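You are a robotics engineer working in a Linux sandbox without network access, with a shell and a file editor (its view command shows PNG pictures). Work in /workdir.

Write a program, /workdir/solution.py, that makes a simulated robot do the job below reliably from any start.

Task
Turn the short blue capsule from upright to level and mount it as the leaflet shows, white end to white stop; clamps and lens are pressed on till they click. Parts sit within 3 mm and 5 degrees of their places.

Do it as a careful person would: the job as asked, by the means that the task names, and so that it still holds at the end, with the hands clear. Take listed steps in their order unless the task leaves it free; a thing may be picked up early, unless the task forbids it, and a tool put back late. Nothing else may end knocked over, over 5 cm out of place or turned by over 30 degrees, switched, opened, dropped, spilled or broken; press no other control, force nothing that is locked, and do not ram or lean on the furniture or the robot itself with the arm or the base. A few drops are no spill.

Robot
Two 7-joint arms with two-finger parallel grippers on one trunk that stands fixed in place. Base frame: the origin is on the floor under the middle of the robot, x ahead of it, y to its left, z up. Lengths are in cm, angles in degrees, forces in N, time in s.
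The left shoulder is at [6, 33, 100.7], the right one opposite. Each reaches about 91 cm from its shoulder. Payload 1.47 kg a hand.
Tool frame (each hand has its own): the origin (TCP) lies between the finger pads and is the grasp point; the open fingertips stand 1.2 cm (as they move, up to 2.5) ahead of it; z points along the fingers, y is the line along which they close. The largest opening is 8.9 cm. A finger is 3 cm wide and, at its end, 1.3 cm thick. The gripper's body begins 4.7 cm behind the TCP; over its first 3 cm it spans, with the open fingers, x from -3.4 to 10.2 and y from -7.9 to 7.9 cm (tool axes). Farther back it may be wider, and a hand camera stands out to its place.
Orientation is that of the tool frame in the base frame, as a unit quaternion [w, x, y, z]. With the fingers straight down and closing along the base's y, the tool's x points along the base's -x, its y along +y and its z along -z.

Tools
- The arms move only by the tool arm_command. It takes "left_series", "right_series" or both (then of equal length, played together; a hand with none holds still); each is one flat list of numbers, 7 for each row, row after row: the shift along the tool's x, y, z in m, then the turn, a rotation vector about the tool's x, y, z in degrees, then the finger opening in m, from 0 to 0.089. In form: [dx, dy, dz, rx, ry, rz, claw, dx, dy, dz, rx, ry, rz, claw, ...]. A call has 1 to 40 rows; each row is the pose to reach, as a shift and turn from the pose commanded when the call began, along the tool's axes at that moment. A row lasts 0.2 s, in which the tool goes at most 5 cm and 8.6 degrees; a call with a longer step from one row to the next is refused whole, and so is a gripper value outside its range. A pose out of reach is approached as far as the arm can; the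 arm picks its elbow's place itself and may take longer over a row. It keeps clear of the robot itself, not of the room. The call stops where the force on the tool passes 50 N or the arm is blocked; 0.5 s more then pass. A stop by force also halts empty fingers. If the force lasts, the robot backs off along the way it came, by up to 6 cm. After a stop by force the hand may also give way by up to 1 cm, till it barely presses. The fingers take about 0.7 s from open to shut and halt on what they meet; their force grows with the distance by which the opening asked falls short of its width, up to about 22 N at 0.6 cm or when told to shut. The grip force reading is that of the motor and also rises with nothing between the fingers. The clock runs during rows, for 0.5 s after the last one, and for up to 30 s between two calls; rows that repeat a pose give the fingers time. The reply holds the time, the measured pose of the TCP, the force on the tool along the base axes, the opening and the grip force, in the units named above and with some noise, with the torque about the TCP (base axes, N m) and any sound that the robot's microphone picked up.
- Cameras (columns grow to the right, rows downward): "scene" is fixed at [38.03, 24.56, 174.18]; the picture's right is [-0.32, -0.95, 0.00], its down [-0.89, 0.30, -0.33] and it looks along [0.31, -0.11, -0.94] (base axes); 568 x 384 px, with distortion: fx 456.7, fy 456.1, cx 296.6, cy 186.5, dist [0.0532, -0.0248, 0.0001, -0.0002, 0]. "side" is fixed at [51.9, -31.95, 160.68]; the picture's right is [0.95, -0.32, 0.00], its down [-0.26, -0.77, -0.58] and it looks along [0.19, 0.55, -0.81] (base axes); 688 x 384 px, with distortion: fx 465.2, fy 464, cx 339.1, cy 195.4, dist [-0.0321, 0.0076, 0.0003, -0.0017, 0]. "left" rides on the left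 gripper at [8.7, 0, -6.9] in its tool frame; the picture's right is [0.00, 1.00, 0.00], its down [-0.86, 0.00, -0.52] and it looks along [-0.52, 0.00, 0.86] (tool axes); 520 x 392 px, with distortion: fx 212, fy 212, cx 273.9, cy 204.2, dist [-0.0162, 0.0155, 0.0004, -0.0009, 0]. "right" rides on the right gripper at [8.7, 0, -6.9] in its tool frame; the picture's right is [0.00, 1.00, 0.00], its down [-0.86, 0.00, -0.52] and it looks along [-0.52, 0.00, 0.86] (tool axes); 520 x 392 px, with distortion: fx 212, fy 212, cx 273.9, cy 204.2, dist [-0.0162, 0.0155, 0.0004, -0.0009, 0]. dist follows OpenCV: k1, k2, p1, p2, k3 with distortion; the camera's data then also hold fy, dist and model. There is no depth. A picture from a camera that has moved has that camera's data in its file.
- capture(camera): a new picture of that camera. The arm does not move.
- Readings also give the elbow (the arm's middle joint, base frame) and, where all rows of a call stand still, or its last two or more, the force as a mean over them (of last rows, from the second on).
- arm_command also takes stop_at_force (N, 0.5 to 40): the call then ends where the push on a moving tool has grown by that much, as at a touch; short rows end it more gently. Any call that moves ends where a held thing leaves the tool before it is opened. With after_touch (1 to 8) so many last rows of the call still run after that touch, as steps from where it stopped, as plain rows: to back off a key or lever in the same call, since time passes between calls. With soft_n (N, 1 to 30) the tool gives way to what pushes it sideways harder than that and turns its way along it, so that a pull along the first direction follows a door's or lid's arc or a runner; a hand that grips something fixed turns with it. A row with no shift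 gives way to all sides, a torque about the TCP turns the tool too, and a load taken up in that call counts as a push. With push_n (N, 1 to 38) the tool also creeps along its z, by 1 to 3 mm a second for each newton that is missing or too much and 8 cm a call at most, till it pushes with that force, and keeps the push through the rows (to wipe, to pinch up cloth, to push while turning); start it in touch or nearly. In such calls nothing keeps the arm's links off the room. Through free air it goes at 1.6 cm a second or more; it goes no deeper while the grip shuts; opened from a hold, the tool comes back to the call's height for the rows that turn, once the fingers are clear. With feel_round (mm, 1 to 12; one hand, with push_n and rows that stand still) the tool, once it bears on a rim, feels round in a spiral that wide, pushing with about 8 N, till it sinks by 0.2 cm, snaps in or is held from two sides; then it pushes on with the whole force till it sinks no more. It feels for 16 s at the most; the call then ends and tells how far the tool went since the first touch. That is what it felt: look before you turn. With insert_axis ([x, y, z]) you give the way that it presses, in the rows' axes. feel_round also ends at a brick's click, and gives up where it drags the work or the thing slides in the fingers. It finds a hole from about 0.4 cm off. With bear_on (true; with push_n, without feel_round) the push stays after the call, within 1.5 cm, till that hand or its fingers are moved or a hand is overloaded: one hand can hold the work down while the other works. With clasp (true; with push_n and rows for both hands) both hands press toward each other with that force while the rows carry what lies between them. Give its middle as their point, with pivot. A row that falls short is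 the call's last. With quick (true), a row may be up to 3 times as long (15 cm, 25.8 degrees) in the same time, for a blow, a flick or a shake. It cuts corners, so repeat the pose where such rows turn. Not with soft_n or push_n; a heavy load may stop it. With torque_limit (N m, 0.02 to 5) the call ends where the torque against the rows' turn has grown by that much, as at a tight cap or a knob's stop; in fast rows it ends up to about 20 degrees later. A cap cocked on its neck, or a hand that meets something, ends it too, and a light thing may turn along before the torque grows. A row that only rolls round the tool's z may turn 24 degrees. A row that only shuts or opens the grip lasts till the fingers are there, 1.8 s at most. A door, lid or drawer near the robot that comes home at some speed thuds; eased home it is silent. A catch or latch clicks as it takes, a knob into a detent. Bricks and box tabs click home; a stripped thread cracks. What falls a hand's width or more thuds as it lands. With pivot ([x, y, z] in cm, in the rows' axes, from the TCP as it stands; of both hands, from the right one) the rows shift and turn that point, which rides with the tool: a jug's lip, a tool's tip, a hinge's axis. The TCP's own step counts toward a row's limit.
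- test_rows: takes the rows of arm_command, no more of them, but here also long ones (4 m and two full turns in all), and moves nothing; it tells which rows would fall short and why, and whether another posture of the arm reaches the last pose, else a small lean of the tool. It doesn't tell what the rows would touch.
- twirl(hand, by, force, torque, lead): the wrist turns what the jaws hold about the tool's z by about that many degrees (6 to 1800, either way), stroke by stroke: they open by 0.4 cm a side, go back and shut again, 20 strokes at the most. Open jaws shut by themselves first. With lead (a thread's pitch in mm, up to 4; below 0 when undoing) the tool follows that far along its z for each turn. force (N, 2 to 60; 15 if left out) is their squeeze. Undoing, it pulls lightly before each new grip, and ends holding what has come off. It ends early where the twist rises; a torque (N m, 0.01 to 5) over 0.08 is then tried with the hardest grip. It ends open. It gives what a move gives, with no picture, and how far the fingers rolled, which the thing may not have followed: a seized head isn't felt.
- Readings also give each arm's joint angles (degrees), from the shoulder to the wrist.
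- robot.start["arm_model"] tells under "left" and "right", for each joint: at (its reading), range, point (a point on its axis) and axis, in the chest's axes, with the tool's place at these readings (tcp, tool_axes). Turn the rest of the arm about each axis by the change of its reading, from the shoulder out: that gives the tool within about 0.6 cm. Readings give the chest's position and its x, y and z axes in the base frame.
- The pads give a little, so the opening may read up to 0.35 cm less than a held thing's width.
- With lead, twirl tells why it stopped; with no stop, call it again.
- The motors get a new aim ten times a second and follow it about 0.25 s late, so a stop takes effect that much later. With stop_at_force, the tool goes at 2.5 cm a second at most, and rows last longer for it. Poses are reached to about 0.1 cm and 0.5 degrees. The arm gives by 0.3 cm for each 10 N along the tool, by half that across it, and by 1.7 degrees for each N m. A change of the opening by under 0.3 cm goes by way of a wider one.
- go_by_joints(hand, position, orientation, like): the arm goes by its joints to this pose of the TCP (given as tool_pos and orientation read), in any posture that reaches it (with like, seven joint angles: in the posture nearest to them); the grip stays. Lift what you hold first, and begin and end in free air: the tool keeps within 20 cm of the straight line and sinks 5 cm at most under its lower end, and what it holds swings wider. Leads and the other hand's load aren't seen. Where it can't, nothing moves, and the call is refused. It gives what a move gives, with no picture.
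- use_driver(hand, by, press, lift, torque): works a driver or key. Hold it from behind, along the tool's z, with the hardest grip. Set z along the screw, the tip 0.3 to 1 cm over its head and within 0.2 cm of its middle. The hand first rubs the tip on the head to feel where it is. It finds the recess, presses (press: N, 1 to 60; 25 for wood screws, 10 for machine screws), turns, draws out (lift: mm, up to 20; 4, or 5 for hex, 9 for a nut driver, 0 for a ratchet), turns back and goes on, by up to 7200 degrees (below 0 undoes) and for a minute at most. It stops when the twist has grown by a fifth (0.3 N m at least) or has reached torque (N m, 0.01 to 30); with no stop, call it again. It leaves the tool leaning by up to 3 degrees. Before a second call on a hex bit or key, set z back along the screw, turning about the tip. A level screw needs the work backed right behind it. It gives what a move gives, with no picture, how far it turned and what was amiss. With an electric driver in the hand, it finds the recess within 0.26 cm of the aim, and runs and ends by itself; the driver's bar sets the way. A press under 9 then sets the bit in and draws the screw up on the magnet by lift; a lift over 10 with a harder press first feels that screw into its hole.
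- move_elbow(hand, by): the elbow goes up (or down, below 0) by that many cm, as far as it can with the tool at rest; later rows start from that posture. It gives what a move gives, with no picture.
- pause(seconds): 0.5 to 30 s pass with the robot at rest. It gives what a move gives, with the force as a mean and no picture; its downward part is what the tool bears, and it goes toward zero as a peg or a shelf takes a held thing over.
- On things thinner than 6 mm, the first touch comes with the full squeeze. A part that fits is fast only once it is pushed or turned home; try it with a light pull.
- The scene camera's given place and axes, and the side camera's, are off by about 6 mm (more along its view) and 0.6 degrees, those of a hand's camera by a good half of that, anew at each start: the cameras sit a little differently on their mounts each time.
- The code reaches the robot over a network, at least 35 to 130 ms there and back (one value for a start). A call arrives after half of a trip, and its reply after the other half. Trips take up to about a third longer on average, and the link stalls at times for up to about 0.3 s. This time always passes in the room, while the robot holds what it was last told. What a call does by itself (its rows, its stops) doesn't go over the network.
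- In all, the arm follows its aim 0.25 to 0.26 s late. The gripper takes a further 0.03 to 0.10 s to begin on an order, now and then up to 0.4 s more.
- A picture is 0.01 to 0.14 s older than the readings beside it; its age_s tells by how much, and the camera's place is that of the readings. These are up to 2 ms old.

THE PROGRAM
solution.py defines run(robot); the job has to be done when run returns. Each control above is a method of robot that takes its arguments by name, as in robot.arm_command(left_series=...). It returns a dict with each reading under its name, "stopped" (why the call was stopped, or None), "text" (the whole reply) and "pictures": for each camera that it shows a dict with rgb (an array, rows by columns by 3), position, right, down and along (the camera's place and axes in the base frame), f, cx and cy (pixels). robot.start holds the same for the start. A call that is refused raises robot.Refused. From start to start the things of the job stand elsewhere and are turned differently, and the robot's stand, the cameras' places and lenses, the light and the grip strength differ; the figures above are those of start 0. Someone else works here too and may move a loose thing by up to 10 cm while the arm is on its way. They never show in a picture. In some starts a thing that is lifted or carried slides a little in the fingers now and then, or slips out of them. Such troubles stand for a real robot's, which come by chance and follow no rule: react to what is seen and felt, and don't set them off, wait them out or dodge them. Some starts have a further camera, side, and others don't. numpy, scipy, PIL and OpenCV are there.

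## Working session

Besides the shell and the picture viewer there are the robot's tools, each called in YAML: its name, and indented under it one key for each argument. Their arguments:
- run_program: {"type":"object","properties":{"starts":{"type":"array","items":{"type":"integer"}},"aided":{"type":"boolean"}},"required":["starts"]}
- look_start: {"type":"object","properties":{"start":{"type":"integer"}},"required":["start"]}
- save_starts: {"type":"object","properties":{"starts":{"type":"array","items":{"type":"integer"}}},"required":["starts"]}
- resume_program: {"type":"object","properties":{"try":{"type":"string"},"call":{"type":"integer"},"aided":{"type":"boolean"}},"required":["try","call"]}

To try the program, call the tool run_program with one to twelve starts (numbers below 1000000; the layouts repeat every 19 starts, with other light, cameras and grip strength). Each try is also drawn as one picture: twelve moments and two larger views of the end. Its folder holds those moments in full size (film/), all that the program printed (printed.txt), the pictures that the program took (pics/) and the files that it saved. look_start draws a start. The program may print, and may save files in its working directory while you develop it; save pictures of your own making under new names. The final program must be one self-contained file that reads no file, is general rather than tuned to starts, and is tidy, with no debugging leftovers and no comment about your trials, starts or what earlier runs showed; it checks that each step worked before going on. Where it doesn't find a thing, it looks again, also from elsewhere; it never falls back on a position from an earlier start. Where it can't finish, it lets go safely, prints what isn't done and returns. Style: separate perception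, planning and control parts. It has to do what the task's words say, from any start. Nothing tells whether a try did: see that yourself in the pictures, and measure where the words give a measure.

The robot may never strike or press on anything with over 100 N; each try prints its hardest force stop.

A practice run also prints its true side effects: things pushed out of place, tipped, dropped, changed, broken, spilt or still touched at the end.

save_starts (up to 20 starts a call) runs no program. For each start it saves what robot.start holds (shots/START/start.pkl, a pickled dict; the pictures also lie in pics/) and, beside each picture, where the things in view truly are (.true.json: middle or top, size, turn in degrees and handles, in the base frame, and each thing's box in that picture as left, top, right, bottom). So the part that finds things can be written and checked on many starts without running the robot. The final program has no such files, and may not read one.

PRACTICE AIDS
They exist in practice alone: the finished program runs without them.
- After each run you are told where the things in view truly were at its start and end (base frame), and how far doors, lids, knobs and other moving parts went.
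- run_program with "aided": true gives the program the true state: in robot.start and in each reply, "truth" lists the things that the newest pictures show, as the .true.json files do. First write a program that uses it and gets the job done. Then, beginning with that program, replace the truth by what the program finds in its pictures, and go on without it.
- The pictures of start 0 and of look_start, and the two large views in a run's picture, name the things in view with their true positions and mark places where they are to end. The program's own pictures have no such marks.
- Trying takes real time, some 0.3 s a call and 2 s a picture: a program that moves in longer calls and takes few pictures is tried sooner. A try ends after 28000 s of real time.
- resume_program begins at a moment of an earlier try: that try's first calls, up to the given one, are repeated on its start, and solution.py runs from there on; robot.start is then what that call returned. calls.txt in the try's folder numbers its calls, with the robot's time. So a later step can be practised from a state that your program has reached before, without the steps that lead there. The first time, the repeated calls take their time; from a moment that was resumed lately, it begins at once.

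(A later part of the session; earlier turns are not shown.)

```bash
cd /workdir; ls; ls dev; wc -l dev/p*.py; cat dev/p00_head.py dev/p10_solid.py
```

```text
dev
m1.png
m2.png
pics
runs
shots
solution.py
start0
tools_list.py
armmodel.txt
base.py
br.pkl
ca.pkl
e1.py
e2.py
e3.py
e4.py
e5.py
e6.py
e7.py
e8.py
e9.py
fit_cap.py
fit_fingers.py
k0.py
kin0.py
lib.py
mont.py
o1.txt
o2.txt
old
p00_head.py
p10_solid.py
p15_parts.py
p20_view.py
p30_scene.py
p40_arm.py
p45_plan.py
sfit.py
shp.py
t.py
tplan.py
  108 dev/p00_head.py
  117 dev/p10_solid.py
  178 dev/p15_parts.py
  261 dev/p20_view.py
  134 dev/p30_scene.py
   86 dev/p40_arm.py
  262 dev/p45_plan.py
 1146 total
"""Lay the capsule in its bracket, press both clamps on, then the lens.

Lengths are in cm, angles in degrees, forces in N. A pose is a 4 x 4 matrix.
The parts of this file: geometry, models, perception, planning, control, the job.
"""
import functools
import heapq
import itertools
from dataclasses import dataclass, field

import cv2
import numpy as np
from scipy import ndimage
from scipy.spatial import ConvexHull
from scipy.spatial.transform import Rotation

HANDS = ("right", "left")
BENCH = 74.0                                # height of the bench top
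WORK_AREA = ((46.0, 96.0), (-62.0, 62.0))   # where loose parts are looked for
WIDE_OPEN = 8.9


class Trouble(Exception):
    """A step did not work out; the job may try it again."""


# ======================================================================
# Geometry
# ======================================================================

def pose(position=(0, 0, 0), axes=None):
    result = np.eye(4)
    result[:3, 3] = position
    if axes is not None:
        result[:3, :3] = axes
    return result


def shift(x=0.0, y=0.0, z=0.0):
    return pose((x, y, z))


def rotations(axis, radians):
    """Rotation matrices about the named axis, for an array of angles."""
    k = "xyz".index(axis)
    i, j = (k + 1) % 3, (k + 2) % 3
    result = np.zeros(np.shape(radians) + (3, 3))
    result[..., k, k] = 1
    result[..., i, i] = result[..., j, j] = np.cos(radians)
    result[..., j, i] = np.sin(radians)
    result[..., i, j] = -result[..., j, i]
    return result


def turn(axis, degrees):
    return pose(axes=rotations(axis, np.radians(degrees)))


def inverse(p):
    return pose(-p[:3, :3].T @ p[:3, 3], p[:3, :3].T)


def apply(p, points):
    return np.asarray(points) @ p[:3, :3].T + p[:3, 3]


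def from_twist(twist):
    """The pose of six numbers: a shift, then a rotation vector in degrees."""
    return pose(twist[:3], Rotation.from_rotvec(twist[3:], degrees=True).as_matrix())


def to_twist(p):
    return np.r_[p[:3, 3], Rotation.from_matrix(p[:3, :3]).as_rotvec(degrees=True)]


def gap(a, b):
    """Distance and angle between two poses."""
    twist = to_twist(inverse(a) @ b)
    return np.linalg.norm(twist[:3]), np.linalg.norm(twist[3:])


def near(a, b, distance, angle):
    return all(np.less(gap(a, b), (distance, angle)))


def unit(vectors):
    return vectors / np.maximum(np.linalg.norm(vectors, axis=-1, keepdims=True), 1e-9)


def ramp(values, low, high):
    return np.clip((values - low) / (high - low), 0, 1)


def grid(*axes):
    return np.array(list(itertools.product(*axes)), float)


def prism(axis, span, profile):
    """The corners of a profile drawn out over span along the axis with that index."""
    return np.array([np.insert(np.array(p, float), axis, end) for end in span for p in profile])


def lathe(profile, sides=24):
    """The corners of a body turned about z; the profile lists (radius, z)."""
    angles = np.arange(sides) * 2 * np.pi / sides
    return np.array([(r * np.cos(a), r * np.sin(a), z) for r, z in profile for a in angles])


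# ======================================================================
# Models: solids and shapes
# ======================================================================

PLAIN, DARK, BLUE, ORANGE = LOOKS = range(4)


class Solid:
    """A convex body of one colour."""

    def __init__(self, corners, look=PLAIN, smooth=False):
        self.corners, self.look, self.smooth = np.asarray(corners, float), look, smooth
        self.hull = ConvexHull(self.corners)
        planes = np.unique(self.hull.equations.round(4), axis=0)
        self.normals, self.offsets = planes[:, :3], -planes[:, 3]
        self.centre = (self.corners.min(0) + self.corners.max(0)) / 2
        self.half_size = self.corners.max(0) - self.centre
        self.radius = np.linalg.norm(self.corners - self.centre, axis=1).max()

    def moved(self, p):
        return Solid(apply(p, self.corners), self.look, self.smooth)

    def edges(self):
        """For each edge: its ends, the normals of its faces, whether it is sharp, the look."""
        normals = self.hull.equations[:, :3]
        for face, others in enumerate(self.hull.neighbors):
            for k, other in enumerate(others):
                bend = normals[face] @ normals[other]
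                if other > face and bend < 0.99995:
                    a, b = self.corners[np.delete(self.hull.simplices[face], k)]
                    sharp = bend < 0.8 and not self.smooth
                    yield a, b, normals[face], normals[other], sharp, self.look

    def surface(self, spacing):
        """Points spread evenly over the surface, with their normals."""
        faces = self.corners[self.hull.simplices]
        areas = np.linalg.norm(np.cross(*(faces[:, 1:] - faces[:, :1]).swapaxes(0, 1)), axis=1) / 2
        count = max(40, int(areas.sum() / spacing ** 2))
        picks = np.searchsorted(np.cumsum(areas), (np.arange(count) + 0.5) / count * areas.sum())
        mix = np.random.default_rng(0).dirichlet((1, 1, 1), count)
        return np.einsum("nk,nkj->nj", mix, faces[picks]), self.hull.equations[picks, :3]

    def hides(self, points, eye, margin):
        """Which points lie behind this solid, grown by margin, as seen from eye."""
        rays = eye - points
        along = np.clip(((self.centre - points) * rays).sum(1) / (rays ** 2).sum(1), 0, 1)
        miss = np.linalg.norm(points + along[:, None] * rays - self.centre, axis=1)
        close = np.flatnonzero(miss < self.radius + margin)
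        rate = rays[close] @ self.normals.T
        rate[np.abs(rate) < 1e-9] = 1e-9
        reach = (self.offsets + margin - points[close] @ self.normals.T) / rate
        enter = np.where(rate < 0, reach, 0.0).max(1, initial=0.0)
        leave = np.where(rate > 0, reach, 1.0).min(1, initial=1.0)
        hidden = np.zeros(len(points), bool)
        hidden[close] = leave > enter
        return hidden


class Shape:
    """A thing made of solids, with points sampled along its edges and over its faces.

    The anchor is a point well inside its main colour; grain is the size of its details.
    """

    def __init__(self, solids, look=DARK, anchor=(0, 0, 0), grain=0.6):
        self.solids, self.look, self.anchor, self.grain = solids, look, np.array(anchor), grain
        self.corners = np.concatenate([solid.corners for solid in solids])
        edges = [edge for solid in solids for edge in solid.edges()]
        counts = [max(1, int(np.linalg.norm(b - a) / grain * 3)) for a, b, *_ in edges]
        part = np.concatenate([(np.arange(n) + 0.5) / n for n in counts])[:, None]
        a, b, self.n1, self.n2, self.sharp, self.edge_looks = (
            np.repeat(np.array(column), counts, axis=0) for column in zip(*edges))
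        self.points, self.tangents = a + part * (b - a), unit(b - a)
        faces = [solid.surface(grain) for solid in solids]
        self.skin, self.skin_normals = (np.concatenate(column) for column in zip(*faces))
        self.skin_looks = np.repeat([s.look for s in solids], [len(f[0]) for f in faces])
        self.probes = functools.lru_cache(maxsize=None)(self.probes_from)

    def hides(self, points, eye, margin):
        return np.any([solid.hides(points, eye, margin) for solid in self.solids], axis=0)

    def behind(self, points, eye, margin=0.0):
        """Which lines of sight through these points meet the shape, before or after them."""
        return self.hides(eye + (points - eye) * 4, eye, margin)

    def edges_from(self, eye):
        """Indices of the edge points that show from eye, and which of them are outline."""
        rays = unit(eye - self.points)
        facing1, facing2 = (self.n1 * rays).sum(1), (self.n2 * rays).sum(1)
        outline = facing1 * facing2 < 0
        shown = np.flatnonzero(outline | self.sharp & (np.minimum(facing1, facing2) > 0.15))
        shown = shown[~self.hides(self.points[shown], eye, -0.02)]
        return shown, outline[shown]

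    def outward(self, indices, eye):
        """Directions across both these edges and the line of sight, away from their solids."""
        across = unit(np.cross(self.tangents[indices], eye - self.points[indices]))
        side = (across * (self.n1[indices] + self.n2[indices])).sum(1, keepdims=True)
        return np.where(side < 0, -across, across)

    def probes_from(self, eye):
        """Groups of (look, points) to test a picture at; look None is the surroundings."""
        eye = np.array(eye)
        shown = (self.skin_normals * unit(eye - self.skin)).sum(1) > 0.25
        shown[shown] = ~self.hides(self.skin[shown], eye, -0.02)
        groups = [(look, self.skin[shown & (self.skin_looks == look)]) for look in LOOKS]
        edges, outline = self.edges_from(eye)
        around = self.points[edges[outline]] + self.outward(edges[outline], eye) * self.grain
        groups.append((None, around[~self.behind(around, eye, self.grain * 0.6)]))
        return [(look, points[::len(points) // 100 + 1]) for look, points in groups
                if len(points) > 3]


def mirrored(corners, look, xs=(1,), ys=(1,)):
    return [Solid(corners * (x, y, 1), look) for x in xs for y in ys]
```

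```bash
cd /workdir; cat dev/p15_parts.py dev/p20_view.py
```

```text
# ======================================================================
# Models: the things of the job and the hand
# ======================================================================

BOTH = (1, -1)
DOWN = turn("y", 180)       # fingers straight down, closing along y
CAMERA = pose((8.72, 0, -6.88)) @ turn("y", -31.16) @ turn("z", 90)     # in the tool frame


def bracket_solids():
    """Origin under the middle of the plate; x points to the white stop."""
    top = 0.8
    stop = prism(1, (-1.6, 1.6), [(8.6, top), (9.4, top), (9.4, 5.2), (8.88, 5.2), (8.6, 4.77)])
    cheek = prism(0, (3.8, 5.4), [(2.84, top), (3.44, top), (3.44, 4.08), (3.22, 4.4),
                                  (3.06, 4.4), (2.84, 4.08)])
    lug = prism(1, (3.0, 4.2), [(0.85, top), (1.23, top), (1.23, 2.45), (1.1, 2.45), (0.85, 2.15)])
    solids = [Solid(stop), Solid(stop * (-1, 1, 1), DARK),
              Solid(grid((-10.44, 10.44), (-5.45, 5.45), (top - 0.03, top)))]
    solids += mirrored(grid((3.8, 5.4), (-2.84, 2.84), (top, 1.85)), DARK, BOTH)
    solids += mirrored(cheek, DARK, BOTH, BOTH)
    for side in BOTH:
        solids += mirrored(lug * (side, 1, 1) + (4.6, 0, 0), DARK, BOTH, BOTH)
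    return solids


def capsule_solids():
    """Origin in the middle of the body; x points to the white end, z along the stud."""
    angles = np.arange(32) * np.pi / 16
    circle = np.c_[np.cos(angles), np.sin(angles)]
    section = np.sign(circle) * np.abs(circle) ** 0.75 * (2.77, 2.22)
    rings = [(5.9, 1, 1), (6.9, 0.98, 0.97), (7.3, 0.955, 0.915), (7.9, 0.86, 0.81),
             (8.3, 0.73, 0.7), (8.48, 0.48, 0.36)]     # x, and how much y and z shrink there

    def piece(rings, look):
        return Solid([(x, *(p * scale)) for x, *scale in rings for p in section], look, True)

    return [piece(rings[:2], PLAIN), piece(rings[1:], BLUE),
            piece([(-x, *scale) for x, *scale in rings] + rings[:1], BLUE),
            Solid(lathe([(1.18, 2.1), (1.18, 2.34)]), DARK),
            Solid(lathe([(0.53, 2.34), (0.53, 2.89), (0.35, 3.02)], 16), ORANGE, smooth=True)]


def clamp_solids():
    """Origin between the feet; y runs from leg to leg, z up to the grip block."""
    thick = (-0.8, 0.8)
    shoulder = prism(0, thick, [(3.52, 3.7), (3.92, 3.7), (3.92, 4.87), (3.43, 5.7),
                                (2.62, 5.98), (2.1, 5.98), (2.1, 5.46)])
    return (mirrored(grid((-0.78, 0.78), (-1.39, 1.39), (5.98, 7.08)), DARK)
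            + mirrored(grid(thick, (-2.1, 2.1), (5.46, 5.98)), DARK)
            + mirrored(grid(thick, (3.52, 3.92), (0, 3.7)), DARK, ys=BOTH)
            + mirrored(shoulder, DARK, ys=BOTH))


def lens_solids():
    """Origin in the middle of the open end; z points to the dome."""
    profile = [(1.1, 0), (1.1, 1.42), (1.0, 1.8), (0.7, 2.08), (0.35, 2.2)]
    return [Solid(lathe(profile, 32), ORANGE, smooth=True)]


def leaflet_solids():
    """Origin in the middle of the lower edge; z runs up the sheet, y through it to the back."""
    return [Solid(grid((-21, 21), (0, 0.3), (0, 30.5)))]


def fingertip(opening):
    """How far the fingertips stand ahead of the TCP; they swing on links 5.5 cm long."""
    return np.sqrt(5.5 ** 2 - (opening / 2 - 0.9) ** 2) - 3.0


@functools.lru_cache(maxsize=None)
def finger_shape(opening):
    """The two fingers in the tool frame, as the hand's camera sees them."""
    y, z = opening / 2, fingertip(opening) + 0.07
    pad = prism(1, (y, y + 0.2), [(side * x, z - back) for side in BOTH
                                  for x, back in ((1.46, 3.9), (1.46, 0.25), (1.3, 0.09))])
    plate = grid((-1.42, 1.42), (y + 0.2, y + 0.84), (z - 3.9, z))
    rib = grid((-0.77, 0.77), (y + 0.84, y + 1.42), (z - 4.6, z - 1.08))
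    return Shape([s for corners in (pad, plate, rib) for s in mirrored(corners, DARK, ys=BOTH)])


@functools.lru_cache(maxsize=None)
def palm_shape(opening):
    """The links and the body behind the fingers, as far as they hide things from the camera."""
    y, z = opening / 2, fingertip(opening)
    links = prism(0, (-1.7, 1.7), [(y, z - 3.4), (y + 1.5, z - 3.1), (y + 3.8, z - 6.4),
                                   (y + 3.8, -8), (max(y - 1.2, 0.1), -8)])
    body = Solid(grid((-3.6, 3.6), (-6, 6), (-9, -4.7)), DARK)
    return Shape(mirrored(links, DARK, ys=BOTH) + [body], grain=5)


def hand_balls(opening):
    """The hand as balls (x, y, z, radius) in the tool frame: the fingers, and all the rest."""
    y, z = opening / 2, fingertip(opening)
    fingers = grid((-1.2, -0.4, 0.4, 1.2), (y + 0.3, y + 0.6), z - 0.3 - 0.8 * np.arange(5), [0.4])
    ribs = grid((-0.4, 0.4), [y + 1.0], z - 1.5 - 0.9 * np.arange(3), [0.55])
    links = [(0, y + 1.3, z - 5.2, 1.9), (0, y + 2.0, z - 7.2, 2.1), (0, 2.6, -8.7, 4.1),
             (0, 2.6, -12, 4.3), (-4, 1, -10, 2.8)]
    camera = [(9.2, 0, -7.8, 2.8), (6, 0, -10, 2)]
    wrist = [(0, 0, -z, 5.3) for z in (16, 20, 24, 27)]
    fingers = np.r_[fingers, ribs]
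    return (np.r_[fingers, fingers * (1, -1, 1, 1)],
            np.r_[links, np.multiply(links, (1, -1, 1, 1)), camera, wrist])


@dataclass(eq=False)
class Grasp:
    tool: np.ndarray    # the tool's pose in the frame of the part
    width: float        # of the part between the pads
    opening: float      # on the way in and out
    cost: float


@dataclass(eq=False)
class Kind:
    """What is known about one kind of thing."""
    name: str
    shape: Shape
    stands: list                                    # how it rests on the bench as laid out
    yaws: range                                     # the turns about the vertical to look for
    falls: list = field(default_factory=list)       # how else it can come to rest
    symmetries: list = field(default_factory=lambda: [np.eye(4)])
    grasps: list = field(default_factory=list)
    seats: list = field(default_factory=list)       # in the frame of the bracket
    hover: float = 0.0                              # it is free of its seat from this height on
    clicks: bool = False
    white_end: bool = False                         # its first solid marks one end


def capsule_grasps():
    for lean, x, flip in itertools.product(range(-40, 61, 10), (0, 0.8, -0.8), (180, 0)):
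        camera_low = lean if flip else -lean
        if camera_low <= 10:
            tool = shift(x) @ turn("y", lean) @ DOWN @ turn("z", flip) @ shift(z=-0.5)
            yield Grasp(tool, 5.6, WIDE_OPEN, (lean / 40) ** 2 + abs(x) / 2 + max(camera_low, 0) / 20)


def clamp_grasps():
    for lean in (0, 10, -10, 20):
        height = 6.1 + 0.8 * np.tan(np.radians(abs(lean)))
        tool = shift(z=height) @ turn("y", -lean) @ DOWN @ shift(z=-fingertip(2.8))
        yield Grasp(tool, 2.8, 5.2, (lean / 20) ** 2)
    for lean in (0, 15, -15, 30, 45):
        tool = shift(z=4.2) @ turn("y", -lean) @ DOWN @ shift(z=1.3 - fingertip(7.8))
        yield Grasp(tool, 7.8, WIDE_OPEN, 2.5 + (lean / 40) ** 2)


def lens_grasps():
    for lean in (0, 10, -10, 20, 30, 40):
        aside = lean / 45
        height = 0.45 + (1.5 - abs(aside)) * np.sin(np.radians(abs(lean)))
        tool = shift(z=height) @ turn("y", -lean) @ DOWN @ shift(aside, 0, -fingertip(2.2))
        yield Grasp(tool, 2.2, 4.6, (lean / 25) ** 2)


def spins(step):
    return [turn("z", angle) for angle in range(0, 360, step)]


LEAFLET = Kind("leaflet", Shape(leaflet_solids(), grain=3), [turn("x", -30)], range(-132, -46, 3))
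BRACKET = Kind("bracket", Shape(bracket_solids(), DARK, (4.6, 0, 1.8)), [np.eye(4)],
               range(0, 360, 8), white_end=True)
CAPSULE = Kind("capsule", Shape(capsule_solids(), BLUE, (-4, 0, 0)),
               [shift(z=8.5) @ turn("y", -90)], range(0, 360, 12), falls=[shift(z=2.22)],
               grasps=list(capsule_grasps()), seats=[shift(z=4.08)], hover=4.0, white_end=True)
CLAMP = Kind("clamp", Shape(clamp_solids(), DARK, (0, 0, 6.4), 0.5), [np.eye(4)],
             range(0, 180, 9), symmetries=spins(180), grasps=list(clamp_grasps()),
             seats=[shift(4.6, 0, 0.85), shift(-4.6, 0, 0.85)], hover=4.3, clicks=True)
LENS = Kind("lens", Shape(lens_solids(), ORANGE, (0, 0, 1.1), 0.5), [np.eye(4)],
            range(1), symmetries=spins(20), grasps=list(lens_grasps()),
            seats=[shift(z=6.42)], hover=1.4, clicks=True)


@dataclass(eq=False)
class Thing:
    kind: Kind
    pose: np.ndarray = None     # in the base frame; None while it is held or its place unknown
    seen_close: bool = False    # whether a hand's camera gave that pose
    seat: np.ndarray = None     # where it sits on the bracket, once it does
# ======================================================================
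# Perception: one picture
# ======================================================================

class View:
    """One picture with its camera model; pose is that of the camera in the base frame."""

    def __init__(self, picture):
        axes = np.array([picture["right"], picture["down"], picture["along"]], float).T
        self.pose = pose(picture["position"], Rotation.from_matrix(axes).as_matrix())
        self.focal = np.array([picture["f"], picture.get("fy", picture["f"])])
        self.centre = np.array([picture["cx"], picture["cy"]])
        self.lens = np.array(picture.get("dist", [0] * 5), float)
        self.rgb = np.asarray(picture["rgb"])[..., :3].astype(np.float32)
        self.size = np.array(self.rgb.shape[1::-1])
        self.arms = np.zeros((0, 4))    # balls that cover the robot
        self.tool = None                # the pose of the tool that the camera rides on
        self.own = []                   # (shape, pose) of that hand's fingers, palm and load

    @property
    def eye(self):
        return self.pose[:3, 3]

    def project(self, points):
        """Pixels of points given in the camera's frame."""
        x, y = (points[..., k] / np.maximum(points[..., 2], 0.01) for k in (0, 1))
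        k1, k2, p1, p2, k3 = self.lens
        r2 = np.minimum(x * x + y * y, 3.0)
        radial = 1 + r2 * (k1 + r2 * (k2 + r2 * k3))
        u = x * radial + 2 * p1 * x * y + p2 * (r2 + 2 * x * x)
        v = y * radial + 2 * p2 * x * y + p1 * (r2 + 2 * y * y)
        return np.stack([u, v], -1) * self.focal + self.centre

    def pixels(self, points):
        return self.project(apply(inverse(self.pose), points))

    def inside(self, pixels, border=3):
        return ((pixels > border) & (pixels < self.size - 1 - border)).all(-1)

    def at(self, image, pixels):
        """The image's values at these pixels; its border stands for all beyond it."""
        spots = np.clip(pixels + 0.5, 0, self.size - 1).astype(np.int32)
        return image[spots[..., 1], spots[..., 0]]

    def uncovered(self, things=()):
        """A mask of the pixels that show neither the robot nor the given (shape, pose) pairs."""
        mask = np.zeros(self.rgb.shape[:2], np.uint8)
        mask[1:-1, 1:-1] = 1
        centres = apply(inverse(self.pose), self.arms[:, :3])
        for centre, radius in zip(centres, self.arms[:, 3]):
            if centre[2] > 2 * radius:
                spot = np.clip(self.project(centre), -5e3, 5e3).astype(int).tolist()
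                cv2.circle(mask, spot, int(radius * self.focal[0] / centre[2]), 0, -1)
        for shape, p in [*self.own, *things]:
            for solid in shape.solids:
                corners = apply(inverse(self.pose) @ p, solid.corners)
                corners = corners[corners[:, 2] > 0.5]
                if len(corners) > 2 and (solid.look != PLAIN or len(shape.solids) < 12):
                    outline = cv2.convexHull(self.project(corners).astype(np.int32))
                    cv2.fillConvexPoly(mask, outline, 0)
                    cv2.polylines(mask, [outline], True, 0, 5)
        return mask.astype(np.float32)

    def bench_colour(self):
        spots = self.pixels(grid(np.arange(53, 84, 1.5), np.arange(-45, 46, 1.5), [BENCH]))
        spots = spots[self.at(self.uncovered(), spots) > 0]
        samples = self.at(self.rgb, spots) if len(spots) > 20 else self.rgb.reshape(-1, 3)
        return np.median(samples, axis=0) + 1

    def colours(self):
        """For each look, how much each pixel has it, from 0 to 1."""
        red, green, blue = np.moveaxis(self.rgb / self.bench_colour, 2, 0)
        level = (red + green + blue) / 3
        bluish = ramp((blue - np.maximum(red, green)) / (blue + 0.15), 0.12, 0.28)
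        orange = ramp((red - blue) / (red + 0.15), 0.33, 0.5) * ramp(red / (green + 0.01), 1.1, 1.25)
        size = int(6 * self.focal[0] / max(self.eye[2] - BENCH, 15)) | 1
        ground = cv2.morphologyEx(cv2.blur(level, (3, 3)), cv2.MORPH_CLOSE, np.ones((size, size)))
        dark = ramp(level / (np.clip(ground, 0.55, 1.25)), 0.75, 0.55) * (1 - bluish) * (1 - orange)
        return {PLAIN: 1 - np.maximum.reduce([dark, bluish, orange]), DARK: dark, BLUE: bluish,
                ORANGE: orange}

    def channels(self):
        """For each look, a picture that is low inside things of that look.

        Lenses blur in linear light, so edges are located there.
        """
        red, green, blue = np.moveaxis((self.rgb / self.bench_colour) ** 2.2 * 0.6, 2, 0)
        grey = (red + green + blue) / 3
        return {PLAIN: grey, DARK: grey, BLUE: (red + green) / 2 - blue, ORANGE: blue - red}

    def find_edges(self, pixels, normals, looks, reach):
        """Search along each outward normal; gives the offset of the edge and its contrast."""
        steps = np.arange(-reach - 1.5, reach + 1.51, 0.5)
        tangents = normals[:, ::-1] * [1, -1]
        spots = (pixels[:, None, None] + steps[None, :, None, None] * normals[:, None, None]
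                 + np.array([-1.0, 0, 1])[None, None, :, None] * tangents[:, None, None])
        spots = np.moveaxis(spots, -1, 0)[::-1]

        def sample(look, rows):
            image = self.channels[look]
            return ndimage.map_coordinates(image, spots[:, rows], order=1, mode="nearest").mean(2)

        level = sample(PLAIN, slice(None))
        profiles = level.copy()
        for look in (BLUE, ORANGE):
            profiles[looks == look] = sample(look, looks == look)
        slope = ndimage.gaussian_filter1d(profiles, 1.3, axis=1, order=1, mode="nearest") * 2
        slope = np.where((looks == PLAIN)[:, None], np.abs(slope), slope)
        contrast = slope / (ndimage.gaussian_filter1d(level, 2, axis=1, mode="nearest") + 0.04)
        peaks = np.zeros(slope.shape, bool)
        peaks[:, 2:-2] = (slope[:, 2:-2] > slope[:, 1:-3]) & (slope[:, 2:-2] >= slope[:, 3:-1])
        merit = np.sqrt(np.clip(contrast - 0.025, 0, 0.6)) * np.exp(-(steps / reach) ** 2) * peaks
        best = np.clip(merit.argmax(1), 1, len(steps) - 2)
        rows = np.arange(len(pixels))
        before, at, after = (slope[rows, best + k] for k in (-1, 0, 1))
        fine = np.clip((after - before) / np.maximum(2 * (2 * at - before - after), 1e-9), -1, 1)
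        return steps[best] + fine * 0.5, np.where(merit.max(1) > 0, contrast[rows, best], 0.0)


def likeness(view, shape, p, offsets, mask):
    """How well the picture's colours match the shape at pose p, moved by each offset.

    1 is a perfect match and 0 none at all.
    """
    x, y, z = apply(inverse(p), view.eye - offsets.mean(0))
    azimuth, elevation = np.round(np.arctan2((y, z), (x, np.hypot(x, y))) / 0.2) * 0.2
    distance = 1.5 ** np.round(np.log(np.linalg.norm((x, y, z))) / np.log(1.5))
    direction = rotations("z", azimuth) @ rotations("y", -elevation)[:, 0]
    moves = (offsets @ view.pose[:3, :3])[:, None].astype(np.float32)
    total, share = np.zeros(len(offsets)), np.zeros(len(offsets))
    for look, points in shape.probes(tuple(direction * distance)):
        spots = view.project(apply(inverse(view.pose) @ p, points).astype(np.float32) + moves)
        seen = view.at(mask, spots)
        values = view.at(view.colours[shape.look if look is None else look], spots)
        count = seen.sum(1)
        mean = (values * seen).sum(1) / np.maximum(count, 1e-6)
        if look == shape.look:
            total, share = total + mean, count / len(points)
        elif look is None:
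            total -= np.where(count > 0.2 * len(points), mean, 0.5)
        else:
            total += 0.2 * (mean - (1 if look == PLAIN else 0.3)) * count / len(points)
    return total * ramp(share, 0.15, 0.6)


def search(view, shape, rests, yaws, area, mask, step=0.6):
    """The best (likeness, pose) of a shape that rests on the bench with its anchor in the area."""
    best, evidence = (0.0, None), cv2.blur(view.colours[shape.look], (3, 3)) * mask
    for rest in rests:
        anchor = apply(rest, shape.anchor)
        spots = np.stack(np.meshgrid(*(np.arange(*span, step) for span in area),
                                     BENCH + anchor[2]), -1).reshape(-1, 3)
        spots = spots[view.at(evidence, view.pixels(spots)) > 0.4]
        cell = max(0.2 * (view.eye[2] - BENCH), 4.0)
        cells, index = np.unique(np.floor(spots[:, :2] / cell), axis=0, return_inverse=True)
        for k, yaw in itertools.product(range(len(cells)), yaws):
            offsets, p = spots[index.ravel() == k], turn("z", yaw) @ shift(*-anchor) @ rest
            scores = likeness(view, shape, p, offsets, mask)
            if scores.max() > best[0]:
                best = (scores.max(), pose(offsets[scores.argmax()]) @ p)
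    return best


def polish(view, shape, p, mask):
    """Shift and turn a pose on the bench, in small steps, to where its likeness is best."""
    best = (0.0, p)
    steps = np.array([-2, -1, 0, 1, 2])
    for step, angle in ((0.4, 3.0), (0.2, 1.5)):
        centre, offsets = pose(best[1][:3, 3]), grid(steps * step, steps * step, [0])
        for start in [centre @ turn("z", k * angle) @ inverse(centre) @ best[1] for k in steps]:
            scores = likeness(view, shape, start, offsets, mask)
            if scores.max() > best[0]:
                best = (scores.max(), pose(offsets[scores.argmax()]) @ start)
    return best


def white_end_first(view, shape, p, mask):
    """Pose p or the same end for end, whichever has the white mark where the picture is lighter."""
    mark, level = shape.solids[0].surface(0.3)[0], view.rgb[..., :2].mean(2) / view.bench_colour[1]
    choices, whiteness = (p, p @ turn("z", 180)), []
    for choice in choices:
        shown = mark[~shape.hides(mark, apply(inverse(choice), view.eye), -0.02)]
        spots = view.pixels(apply(choice, shown))
        seen = view.at(mask, spots)
        whiteness.append(((view.at(level, spots) * seen).sum() + 0.7 * 5) / (seen.sum() + 5))
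    return choices[int(whiteness[1] > whiteness[0] + 0.05)]


def find_leaflet(view):
    """The best (score, pose) of a printed sheet that is lighter than what lies round it."""
    level, mask = cv2.blur(view.rgb.mean(2), (3, 3)) + 1, view.uncovered()
    printed = cv2.dilate(view.colours[BLUE], np.ones((9, 9))) * mask
    along, up = np.arange(-19, 20, 1.9), np.arange(3, 29, 3.5)
    inside, outside = (
        np.r_[grid(along, [0], [inset]), grid((inset - 21, 21 - inset), [0], up),
              grid(along[::4], [0], [30.5 - inset])] for inset in (1.1, -1.3))
    face = grid(np.arange(-16, 18, 4), [0], np.arange(4, 27, 4))
    spots = grid(np.arange(70, 110, 1.0), np.arange(-45, 46, 1.5), [BENCH])

    def pixels(points, yaw):
        return view.pixels(spots[:, None] + apply(turn("z", yaw) @ LEAFLET.stands[0], points))

    spots = spots[view.at(printed, pixels(face, -90)).mean(1) > 0.05]
    best = (0.0, None)
    for yaw in LEAFLET.yaws if len(spots) else ():
        inner, outer = pixels(inside, yaw), pixels(outside, yaw)
        lighter = ramp(view.at(level, inner) / view.at(level, outer), 1.04, 1.2)
        scores = np.where(view.at(mask, inner) * view.at(mask, outer) > 0, lighter, 0.25).mean(1)
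        scores *= ramp(view.at(printed, pixels(face, yaw)).mean(1), 0, 0.12)
        if scores.max() > best[0]:
            best = (scores.max(), pose(spots[scores.argmax()]) @ turn("z", yaw) @ LEAFLET.stands[0])
    return best


def fit_edges(view, shape, start, frame, spread, reach, blockers=(), outline_only=False):
    """Move a shape from start till its edges lie on those of the picture.

    It moves along and about the axes of frame, by about as much as the six spreads allow.
    Reach is how many pixels its edges may be off at first. Gives the pose, and the share
    of its edges that the picture bears out.
    """
    to_camera, local = inverse(view.pose) @ frame, inverse(frame) @ start
    twist, stiffness = np.zeros(6), 1 / np.square(spread)
    reaches = [r for r in (16, 14, 12, 10, 8, 7, 6, 5, 4, 3) if r <= reach] + [2.5, 2, 1.5, 1.5]
    for k, reach in enumerate(reaches):
        placed = to_camera @ from_twist(twist) @ local
        eye = inverse(placed)[:3, 3]
        if k % 2 == 0:
            shown, outline = shape.edges_from(eye)
            points = shape.points[shown]
            outward = shape.outward(shown, eye)
            free = outline & ~shape.behind(points + 0.12 * outward, eye)
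            keep = view.inside(view.project(apply(placed, points))) & (free | (not outline_only))
            for other, p in blockers:
                theirs = apply(inverse(p) @ view.pose @ placed, points)
                keep &= ~other.hides(theirs, apply(inverse(p), view.eye), 0.12)
            looks = shape.edge_looks[shown]
            looks = np.where(outline & (free | (looks != DARK)), looks, PLAIN)[keep]
            points, outward, tangents = points[keep], outward[keep], shape.tangents[shown[keep]]
            main = (outline & (shape.edge_looks[shown] != PLAIN))[keep]
            if len(points) < 12:
                return start, 0.0
        pixels = view.project(apply(placed, points))
        normals = unit(view.project(apply(placed, points + 0.01 * tangents)) - pixels)
        normals = normals[:, ::-1] * [1, -1]
        away = view.project(apply(placed, points + 0.01 * outward)) - pixels
        normals *= np.where((normals * away).sum(1, keepdims=True) < 0, -1, 1)
        offsets, contrast = view.find_edges(pixels, normals, looks, reach)
        weights = ramp(contrast, 0, 0.15) / (1 + (3 * offsets / reach) ** 2) / reach
        slopes = np.array([
            ((view.project(apply(to_camera @ from_twist(twist + nudge) @ local, points)) - pixels)
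             * normals).sum(1) * 1e3 for nudge in np.eye(6) * 1e-3])
        twist += np.linalg.solve((slopes * weights) @ slopes.T + np.diag(stiffness),
                                 slopes @ (weights * offsets) - stiffness * twist)
    borne_out = (np.abs(offsets) < 1.0) & (contrast > 0.05)
    return frame @ from_twist(twist) @ local, borne_out[main].sum() / max(main.sum(), 12)
```

```bash
cd /workdir; cat dev/p30_scene.py dev/p40_arm.py
```

```text
# ======================================================================
# Perception: the bench and the hand
# ======================================================================

def fit_mount(view, opening):
    """How a hand's camera really sits, from the outline of its fingers: (twist, support)."""
    fits = [fit_edges(view, finger_shape(opening), view.pose @ pose(offset) @ inverse(CAMERA),
                      view.pose, [0.4] * 3 + [0.3] * 3, 10, [(palm_shape(opening), view.tool)], True)
            for offset in grid((-0.5, 0, 0.5), (-0.4, 0, 0.4), [0])]
    fingers, support = max(fits, key=lambda fit: fit[1])
    return to_twist(inverse(view.pose) @ view.tool @ inverse(fingers) @ view.pose), support


def fit_grip(view, kind, grip, opening):
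    """The pose of a held part in the tool frame, and its support.

    Between the pads a part can only slide along them and swing about the closing line.
    """
    pads = view.tool @ shift(z=fingertip(opening) - 1)
    fits = []
    for nudge in [np.zeros(3), *grid((-0.5, 0, 0.5), (0, 0.6), (-12, 0, 12))]:
        start = pads @ from_twist([nudge[0], 0, nudge[1], 0, nudge[2], 0]) @ inverse(pads)
        fits.append(fit_edges(view, kind.shape, start @ view.tool @ grip, pads,
                              (0.3, 0.04, 0.2, 0.5, 3, 0.5), 7, view.own[:2]))
        if fits[0][1] > 0.65:
            break
    found, support = max(fits, key=lambda fit: fit[1])
    return inverse(view.tool) @ found, support


class Bench:
    """What is known of the things on the bench, kept up to date from pictures."""

    def __init__(self):
        self.leaflet, self.bracket = Thing(LEAFLET), Thing(BRACKET)
        self.parts = [Thing(CAPSULE), Thing(CLAMP), Thing(CLAMP), Thing(LENS)]
        self.things = [self.leaflet, self.bracket, *self.parts]
        self.assembly = BRACKET.shape

    def loose(self, kind=None):
        return [p for p in self.parts if p.seat is None and kind in (None, p.kind)]

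    def free_seats(self, kind):
        return [seat for seat in kind.seats if not any(p.seat is seat for p in self.parts)]

    def shape(self, thing):
        return self.assembly if thing is self.bracket else thing.kind.shape

    def placed(self, but=()):
        """(shape, pose) of all that stands on the bench at a known place."""
        return [(self.shape(t), t.pose) for t in self.things
                if t.pose is not None and t.seat is None and t not in but]

    def set_seat(self, part, seat):
        """Count a part as mounted; from then on it is found as a piece of the bracket."""
        part.seat, part.pose = seat, None
        solids = BRACKET.shape.solids + [solid.moved(p.seat) for p in self.parts
                                         if p.seat is not None for solid in p.kind.shape.solids]
        self.assembly = Shape(solids, BLUE, (-2, 0, 4)) if len(self.loose()) < 4 else BRACKET.shape

    def detect(self, view, thing, mask, area=WORK_AREA, fallen=False):
        """The best (likeness, pose) of a thing by its colours."""
        kind, shape = thing.kind, self.shape(thing)
        rests = kind.stands + kind.falls * fallen
        score, p = search(view, shape, rests, kind.yaws, area, mask, 1.0 if shape.look == BLUE else 0.6)
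        if p is None:
            return 0.0, None
        if kind.white_end:
            p = white_end_first(view, shape, p, mask)
        return polish(view, shape, p, mask)

    def survey(self, views, wanted, fallen=False):
        """Look for the wanted things all over the bench; one that isn't seen loses its pose."""
        if self.leaflet.pose is None:
            score, p = max((find_leaflet(view) for view in views), key=lambda found: found[0])
            self.leaflet.pose = p if score > 0.5 else None
        done = [t for t in self.things if t not in wanted]
        for thing in wanted:
            others = self.placed(but=[t for t in self.things if t not in done])
            found = [self.detect(view, thing, view.uncovered(others), fallen=fallen) for view in views]
            score, p = max(found, key=lambda f: f[0])
            done.append(thing)
            if score < 0.55:
                thing.pose, thing.seen_close = None, False
            elif not (thing.seen_close and self.same(thing, p, 2.8, 60)):
                thing.pose, thing.seen_close = p, False

    def align(self, view):
        """Shift a fixed camera so that it shows the bracket where a hand's camera measured it."""
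        mask = view.uncovered()
        offsets = grid(np.arange(-3, 3.1, 0.25), np.arange(-3, 3.1, 0.25), [0])
        scores = likeness(view, self.assembly, self.bracket.pose, offsets, mask)
        if scores.max() > 0.55:
            view.pose = pose(-offsets[scores.argmax()]) @ view.pose

    @staticmethod
    def same(thing, p, distance, angle):
        return thing.pose is not None and any(
            near(thing.pose @ s, p, distance, angle) for s in thing.kind.symmetries)

    def refine(self, view, thing, start, play):
        """Fit a thing's edges in a close picture, from a pose that is off by about play."""
        shape, others = self.shape(thing), self.placed(but=[thing, self.leaflet])
        centre = apply(start, shape.corners.mean(0))
        reach = np.clip(2 + 1.5 * play * view.focal[0] / np.linalg.norm(centre - view.eye), 3, 12)
        spread = (play, play, 0.15, 0.3, 0.3, 8 * play if thing.kind is not LENS else 0.01)
        return fit_edges(view, shape, start, pose(centre), spread, reach, view.own + others)

    def measure(self, view, thing, radius=13.0, fallen=False):
        """Find a thing in a close picture within radius of where it was; tells whether it did."""
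        shape = self.shape(thing)
        mask = view.uncovered(self.placed(but=[thing, self.leaflet]))
        score, p = polish(view, shape, thing.pose, mask) if thing.seen_close else (0.0, None)
        for reach in (4.0, radius):
            if score < 0.75:
                middle = apply(thing.pose, shape.anchor)[:2]
                area = [(c - reach, c + reach) for c in middle]
                score, p = max((score, p), self.detect(view, thing, mask, area, fallen),
                               key=lambda found: found[0])
        if score < 0.55:
            return False
        p, support = self.refine(view, thing, p, 0.4)
        if support > 0.45:
            thing.pose, thing.seen_close = p, True
        return support > 0.45

    def confirm(self, view, thing, play=0.3):
        """Correct a thing's pose slightly from a close picture; tells whether it is still there."""
        p, support = self.refine(view, thing, thing.pose, play)
        if support > 0.4:
            thing.pose = p
        return support > 0.4


# ======================================================================
# Planning: the arm
# ======================================================================

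class Arm:
    """The kinematics of one arm, from the shoulder out: z, y, z, y, z, y, z joints."""

    UPPER = np.array([5.25, 0, 29.3])
    FORE = np.array([-7.75, 0, 34.25])
    WRIST = np.array([-7.6, 0, 24.68])
    FLANGE = np.diag([-1.0, -1, 1])

    def __init__(self, hand, start):
        model = start.get("arm_model", {}).get(hand)
        self.side = 1 if hand == "left" else -1
        self.signs = np.array([-self.side, 1] * 3 + [-self.side])
        self.shoulder = np.array([6.0, 33.0 * self.side, 100.7])
        self.limits = np.array([(-175, 175), (-116, 118), (-175, 175), (-3, 181), (-175, 175),
                                (-95, 178), (-175, 175)], float)
        if model:
            self.shoulder = np.add(start["chest position"], model["point"][1])
            self.limits = np.array(model["range"], float)

    def frames(self, joints):
        """Elbow, wrist, forearm axes, tool position and tool axes, for rows of joint angles."""
        q = np.radians(np.asarray(joints, float) * self.signs)
        r = [rotations(axis, q[..., k]) for k, axis in enumerate("zyzyzyz")]
        upper = r[0] @ r[1] @ r[2]
        fore = upper @ r[3]
        hand = fore @ r[4] @ r[5]
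        elbow = self.shoulder + upper @ self.UPPER
        wrist = elbow + fore @ self.FORE
        return elbow, wrist, fore, wrist + hand @ self.WRIST, hand @ r[6] @ self.FLANGE

    def tool(self, joints):
        return pose(*self.frames(joints)[3:])

    def balls(self, joints):
        """Balls (x, y, z, radius) round the upper arm and the forearm, for rows of angles."""
        elbow, wrist, fore = self.frames(joints)[:3]
        bend = elbow + fore @ (self.FORE * (1, 0, 0))
        centres = ([self.shoulder + (elbow - self.shoulder) * k for k in (0.3, 0.65, 1)]
                   + [bend + (wrist - bend) * k + fore[..., 1] * bulge * self.side
                      for k, bulge in zip(np.linspace(0, 1, 6), (0, 0, 4, 7, 6, 2))])
        centres = np.stack(centres, -2)
        radii = np.broadcast_to([7.5, 7.5, 8, 7, 6.5, 6.5, 6, 6, 7], centres.shape[:-1])
        return np.concatenate([centres, radii[..., None]], -1)

    def postures(self, tool):
        """Joint angles that put the tool at this pose, for steps of the last joint's angle."""
        q7 = np.radians(np.arange(-174, 175, 2.0))
        hand = tool[:3, :3] @ self.FLANGE @ rotations("z", -q7)
        span = tool[:3, 3] - hand @ self.WRIST - self.shoulder
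        a, b = np.linalg.norm(self.UPPER), np.linalg.norm(self.FORE)
        bend = ((span ** 2).sum(1) - a * a - b * b) / (2 * a * b)
        q7, hand, span, bend = (v[np.abs(bend) < 1] for v in (q7, hand, span, bend))
        q4 = np.arctan2(*self.UPPER[::2]) - np.arctan2(*self.FORE[::2]) + np.arccos(bend)
        in_fore = rotations("y", -q4) @ self.UPPER + self.FORE
        in_hand = np.einsum("nji,nj->ni", hand, span)
        slope = in_fore[:, 2] / np.hypot(in_hand[:, 0], in_hand[:, 2])
        q7, hand, q4, in_fore, in_hand, slope = (
            v[np.abs(slope) < 1] for v in (q7, hand, q4, in_fore, in_hand, slope))
        found = []
        for branch in BOTH:
            q6 = branch * np.arccos(slope) - np.arctan2(in_hand[:, 0], in_hand[:, 2])
            turned = np.einsum("nij,nj->ni", rotations("y", q6), in_hand)
            q5 = np.arctan2(in_fore[:, 1], in_fore[:, 0]) - np.arctan2(turned[:, 1], turned[:, 0])
            upper = hand @ rotations("y", -q6) @ rotations("z", -q5) @ rotations("y", -q4)
            for s in BOTH:
                q1 = np.arctan2(s * upper[:, 1, 2], s * upper[:, 0, 2])
                q2 = s * np.arccos(np.clip(upper[:, 2, 2], -1, 1))
                q3 = np.arctan2(s * upper[:, 2, 1], -s * upper[:, 2, 0])
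                found.append(np.stack([q1, q2, q3, q4, q5, q6, q7], 1))
        joints = (np.degrees(np.concatenate(found)) * self.signs + 180) % 360 - 180
        return joints[self.slack(joints).min(1) > 4]

    def slack(self, joints):
        return np.minimum(joints - self.limits[:, 0], self.limits[:, 1] - joints)

    def strain(self, joints):
        """How awkward postures are: near a limit, stretched out or twisted."""
        return ((ramp(self.slack(joints), 25, 0) ** 2).sum(-1) * 2
                + ramp(joints[..., 3], 65, 30) ** 2 * 5
                + (joints[..., 2] / 70) ** 2 + (joints[..., 4] / 130) ** 2)
```

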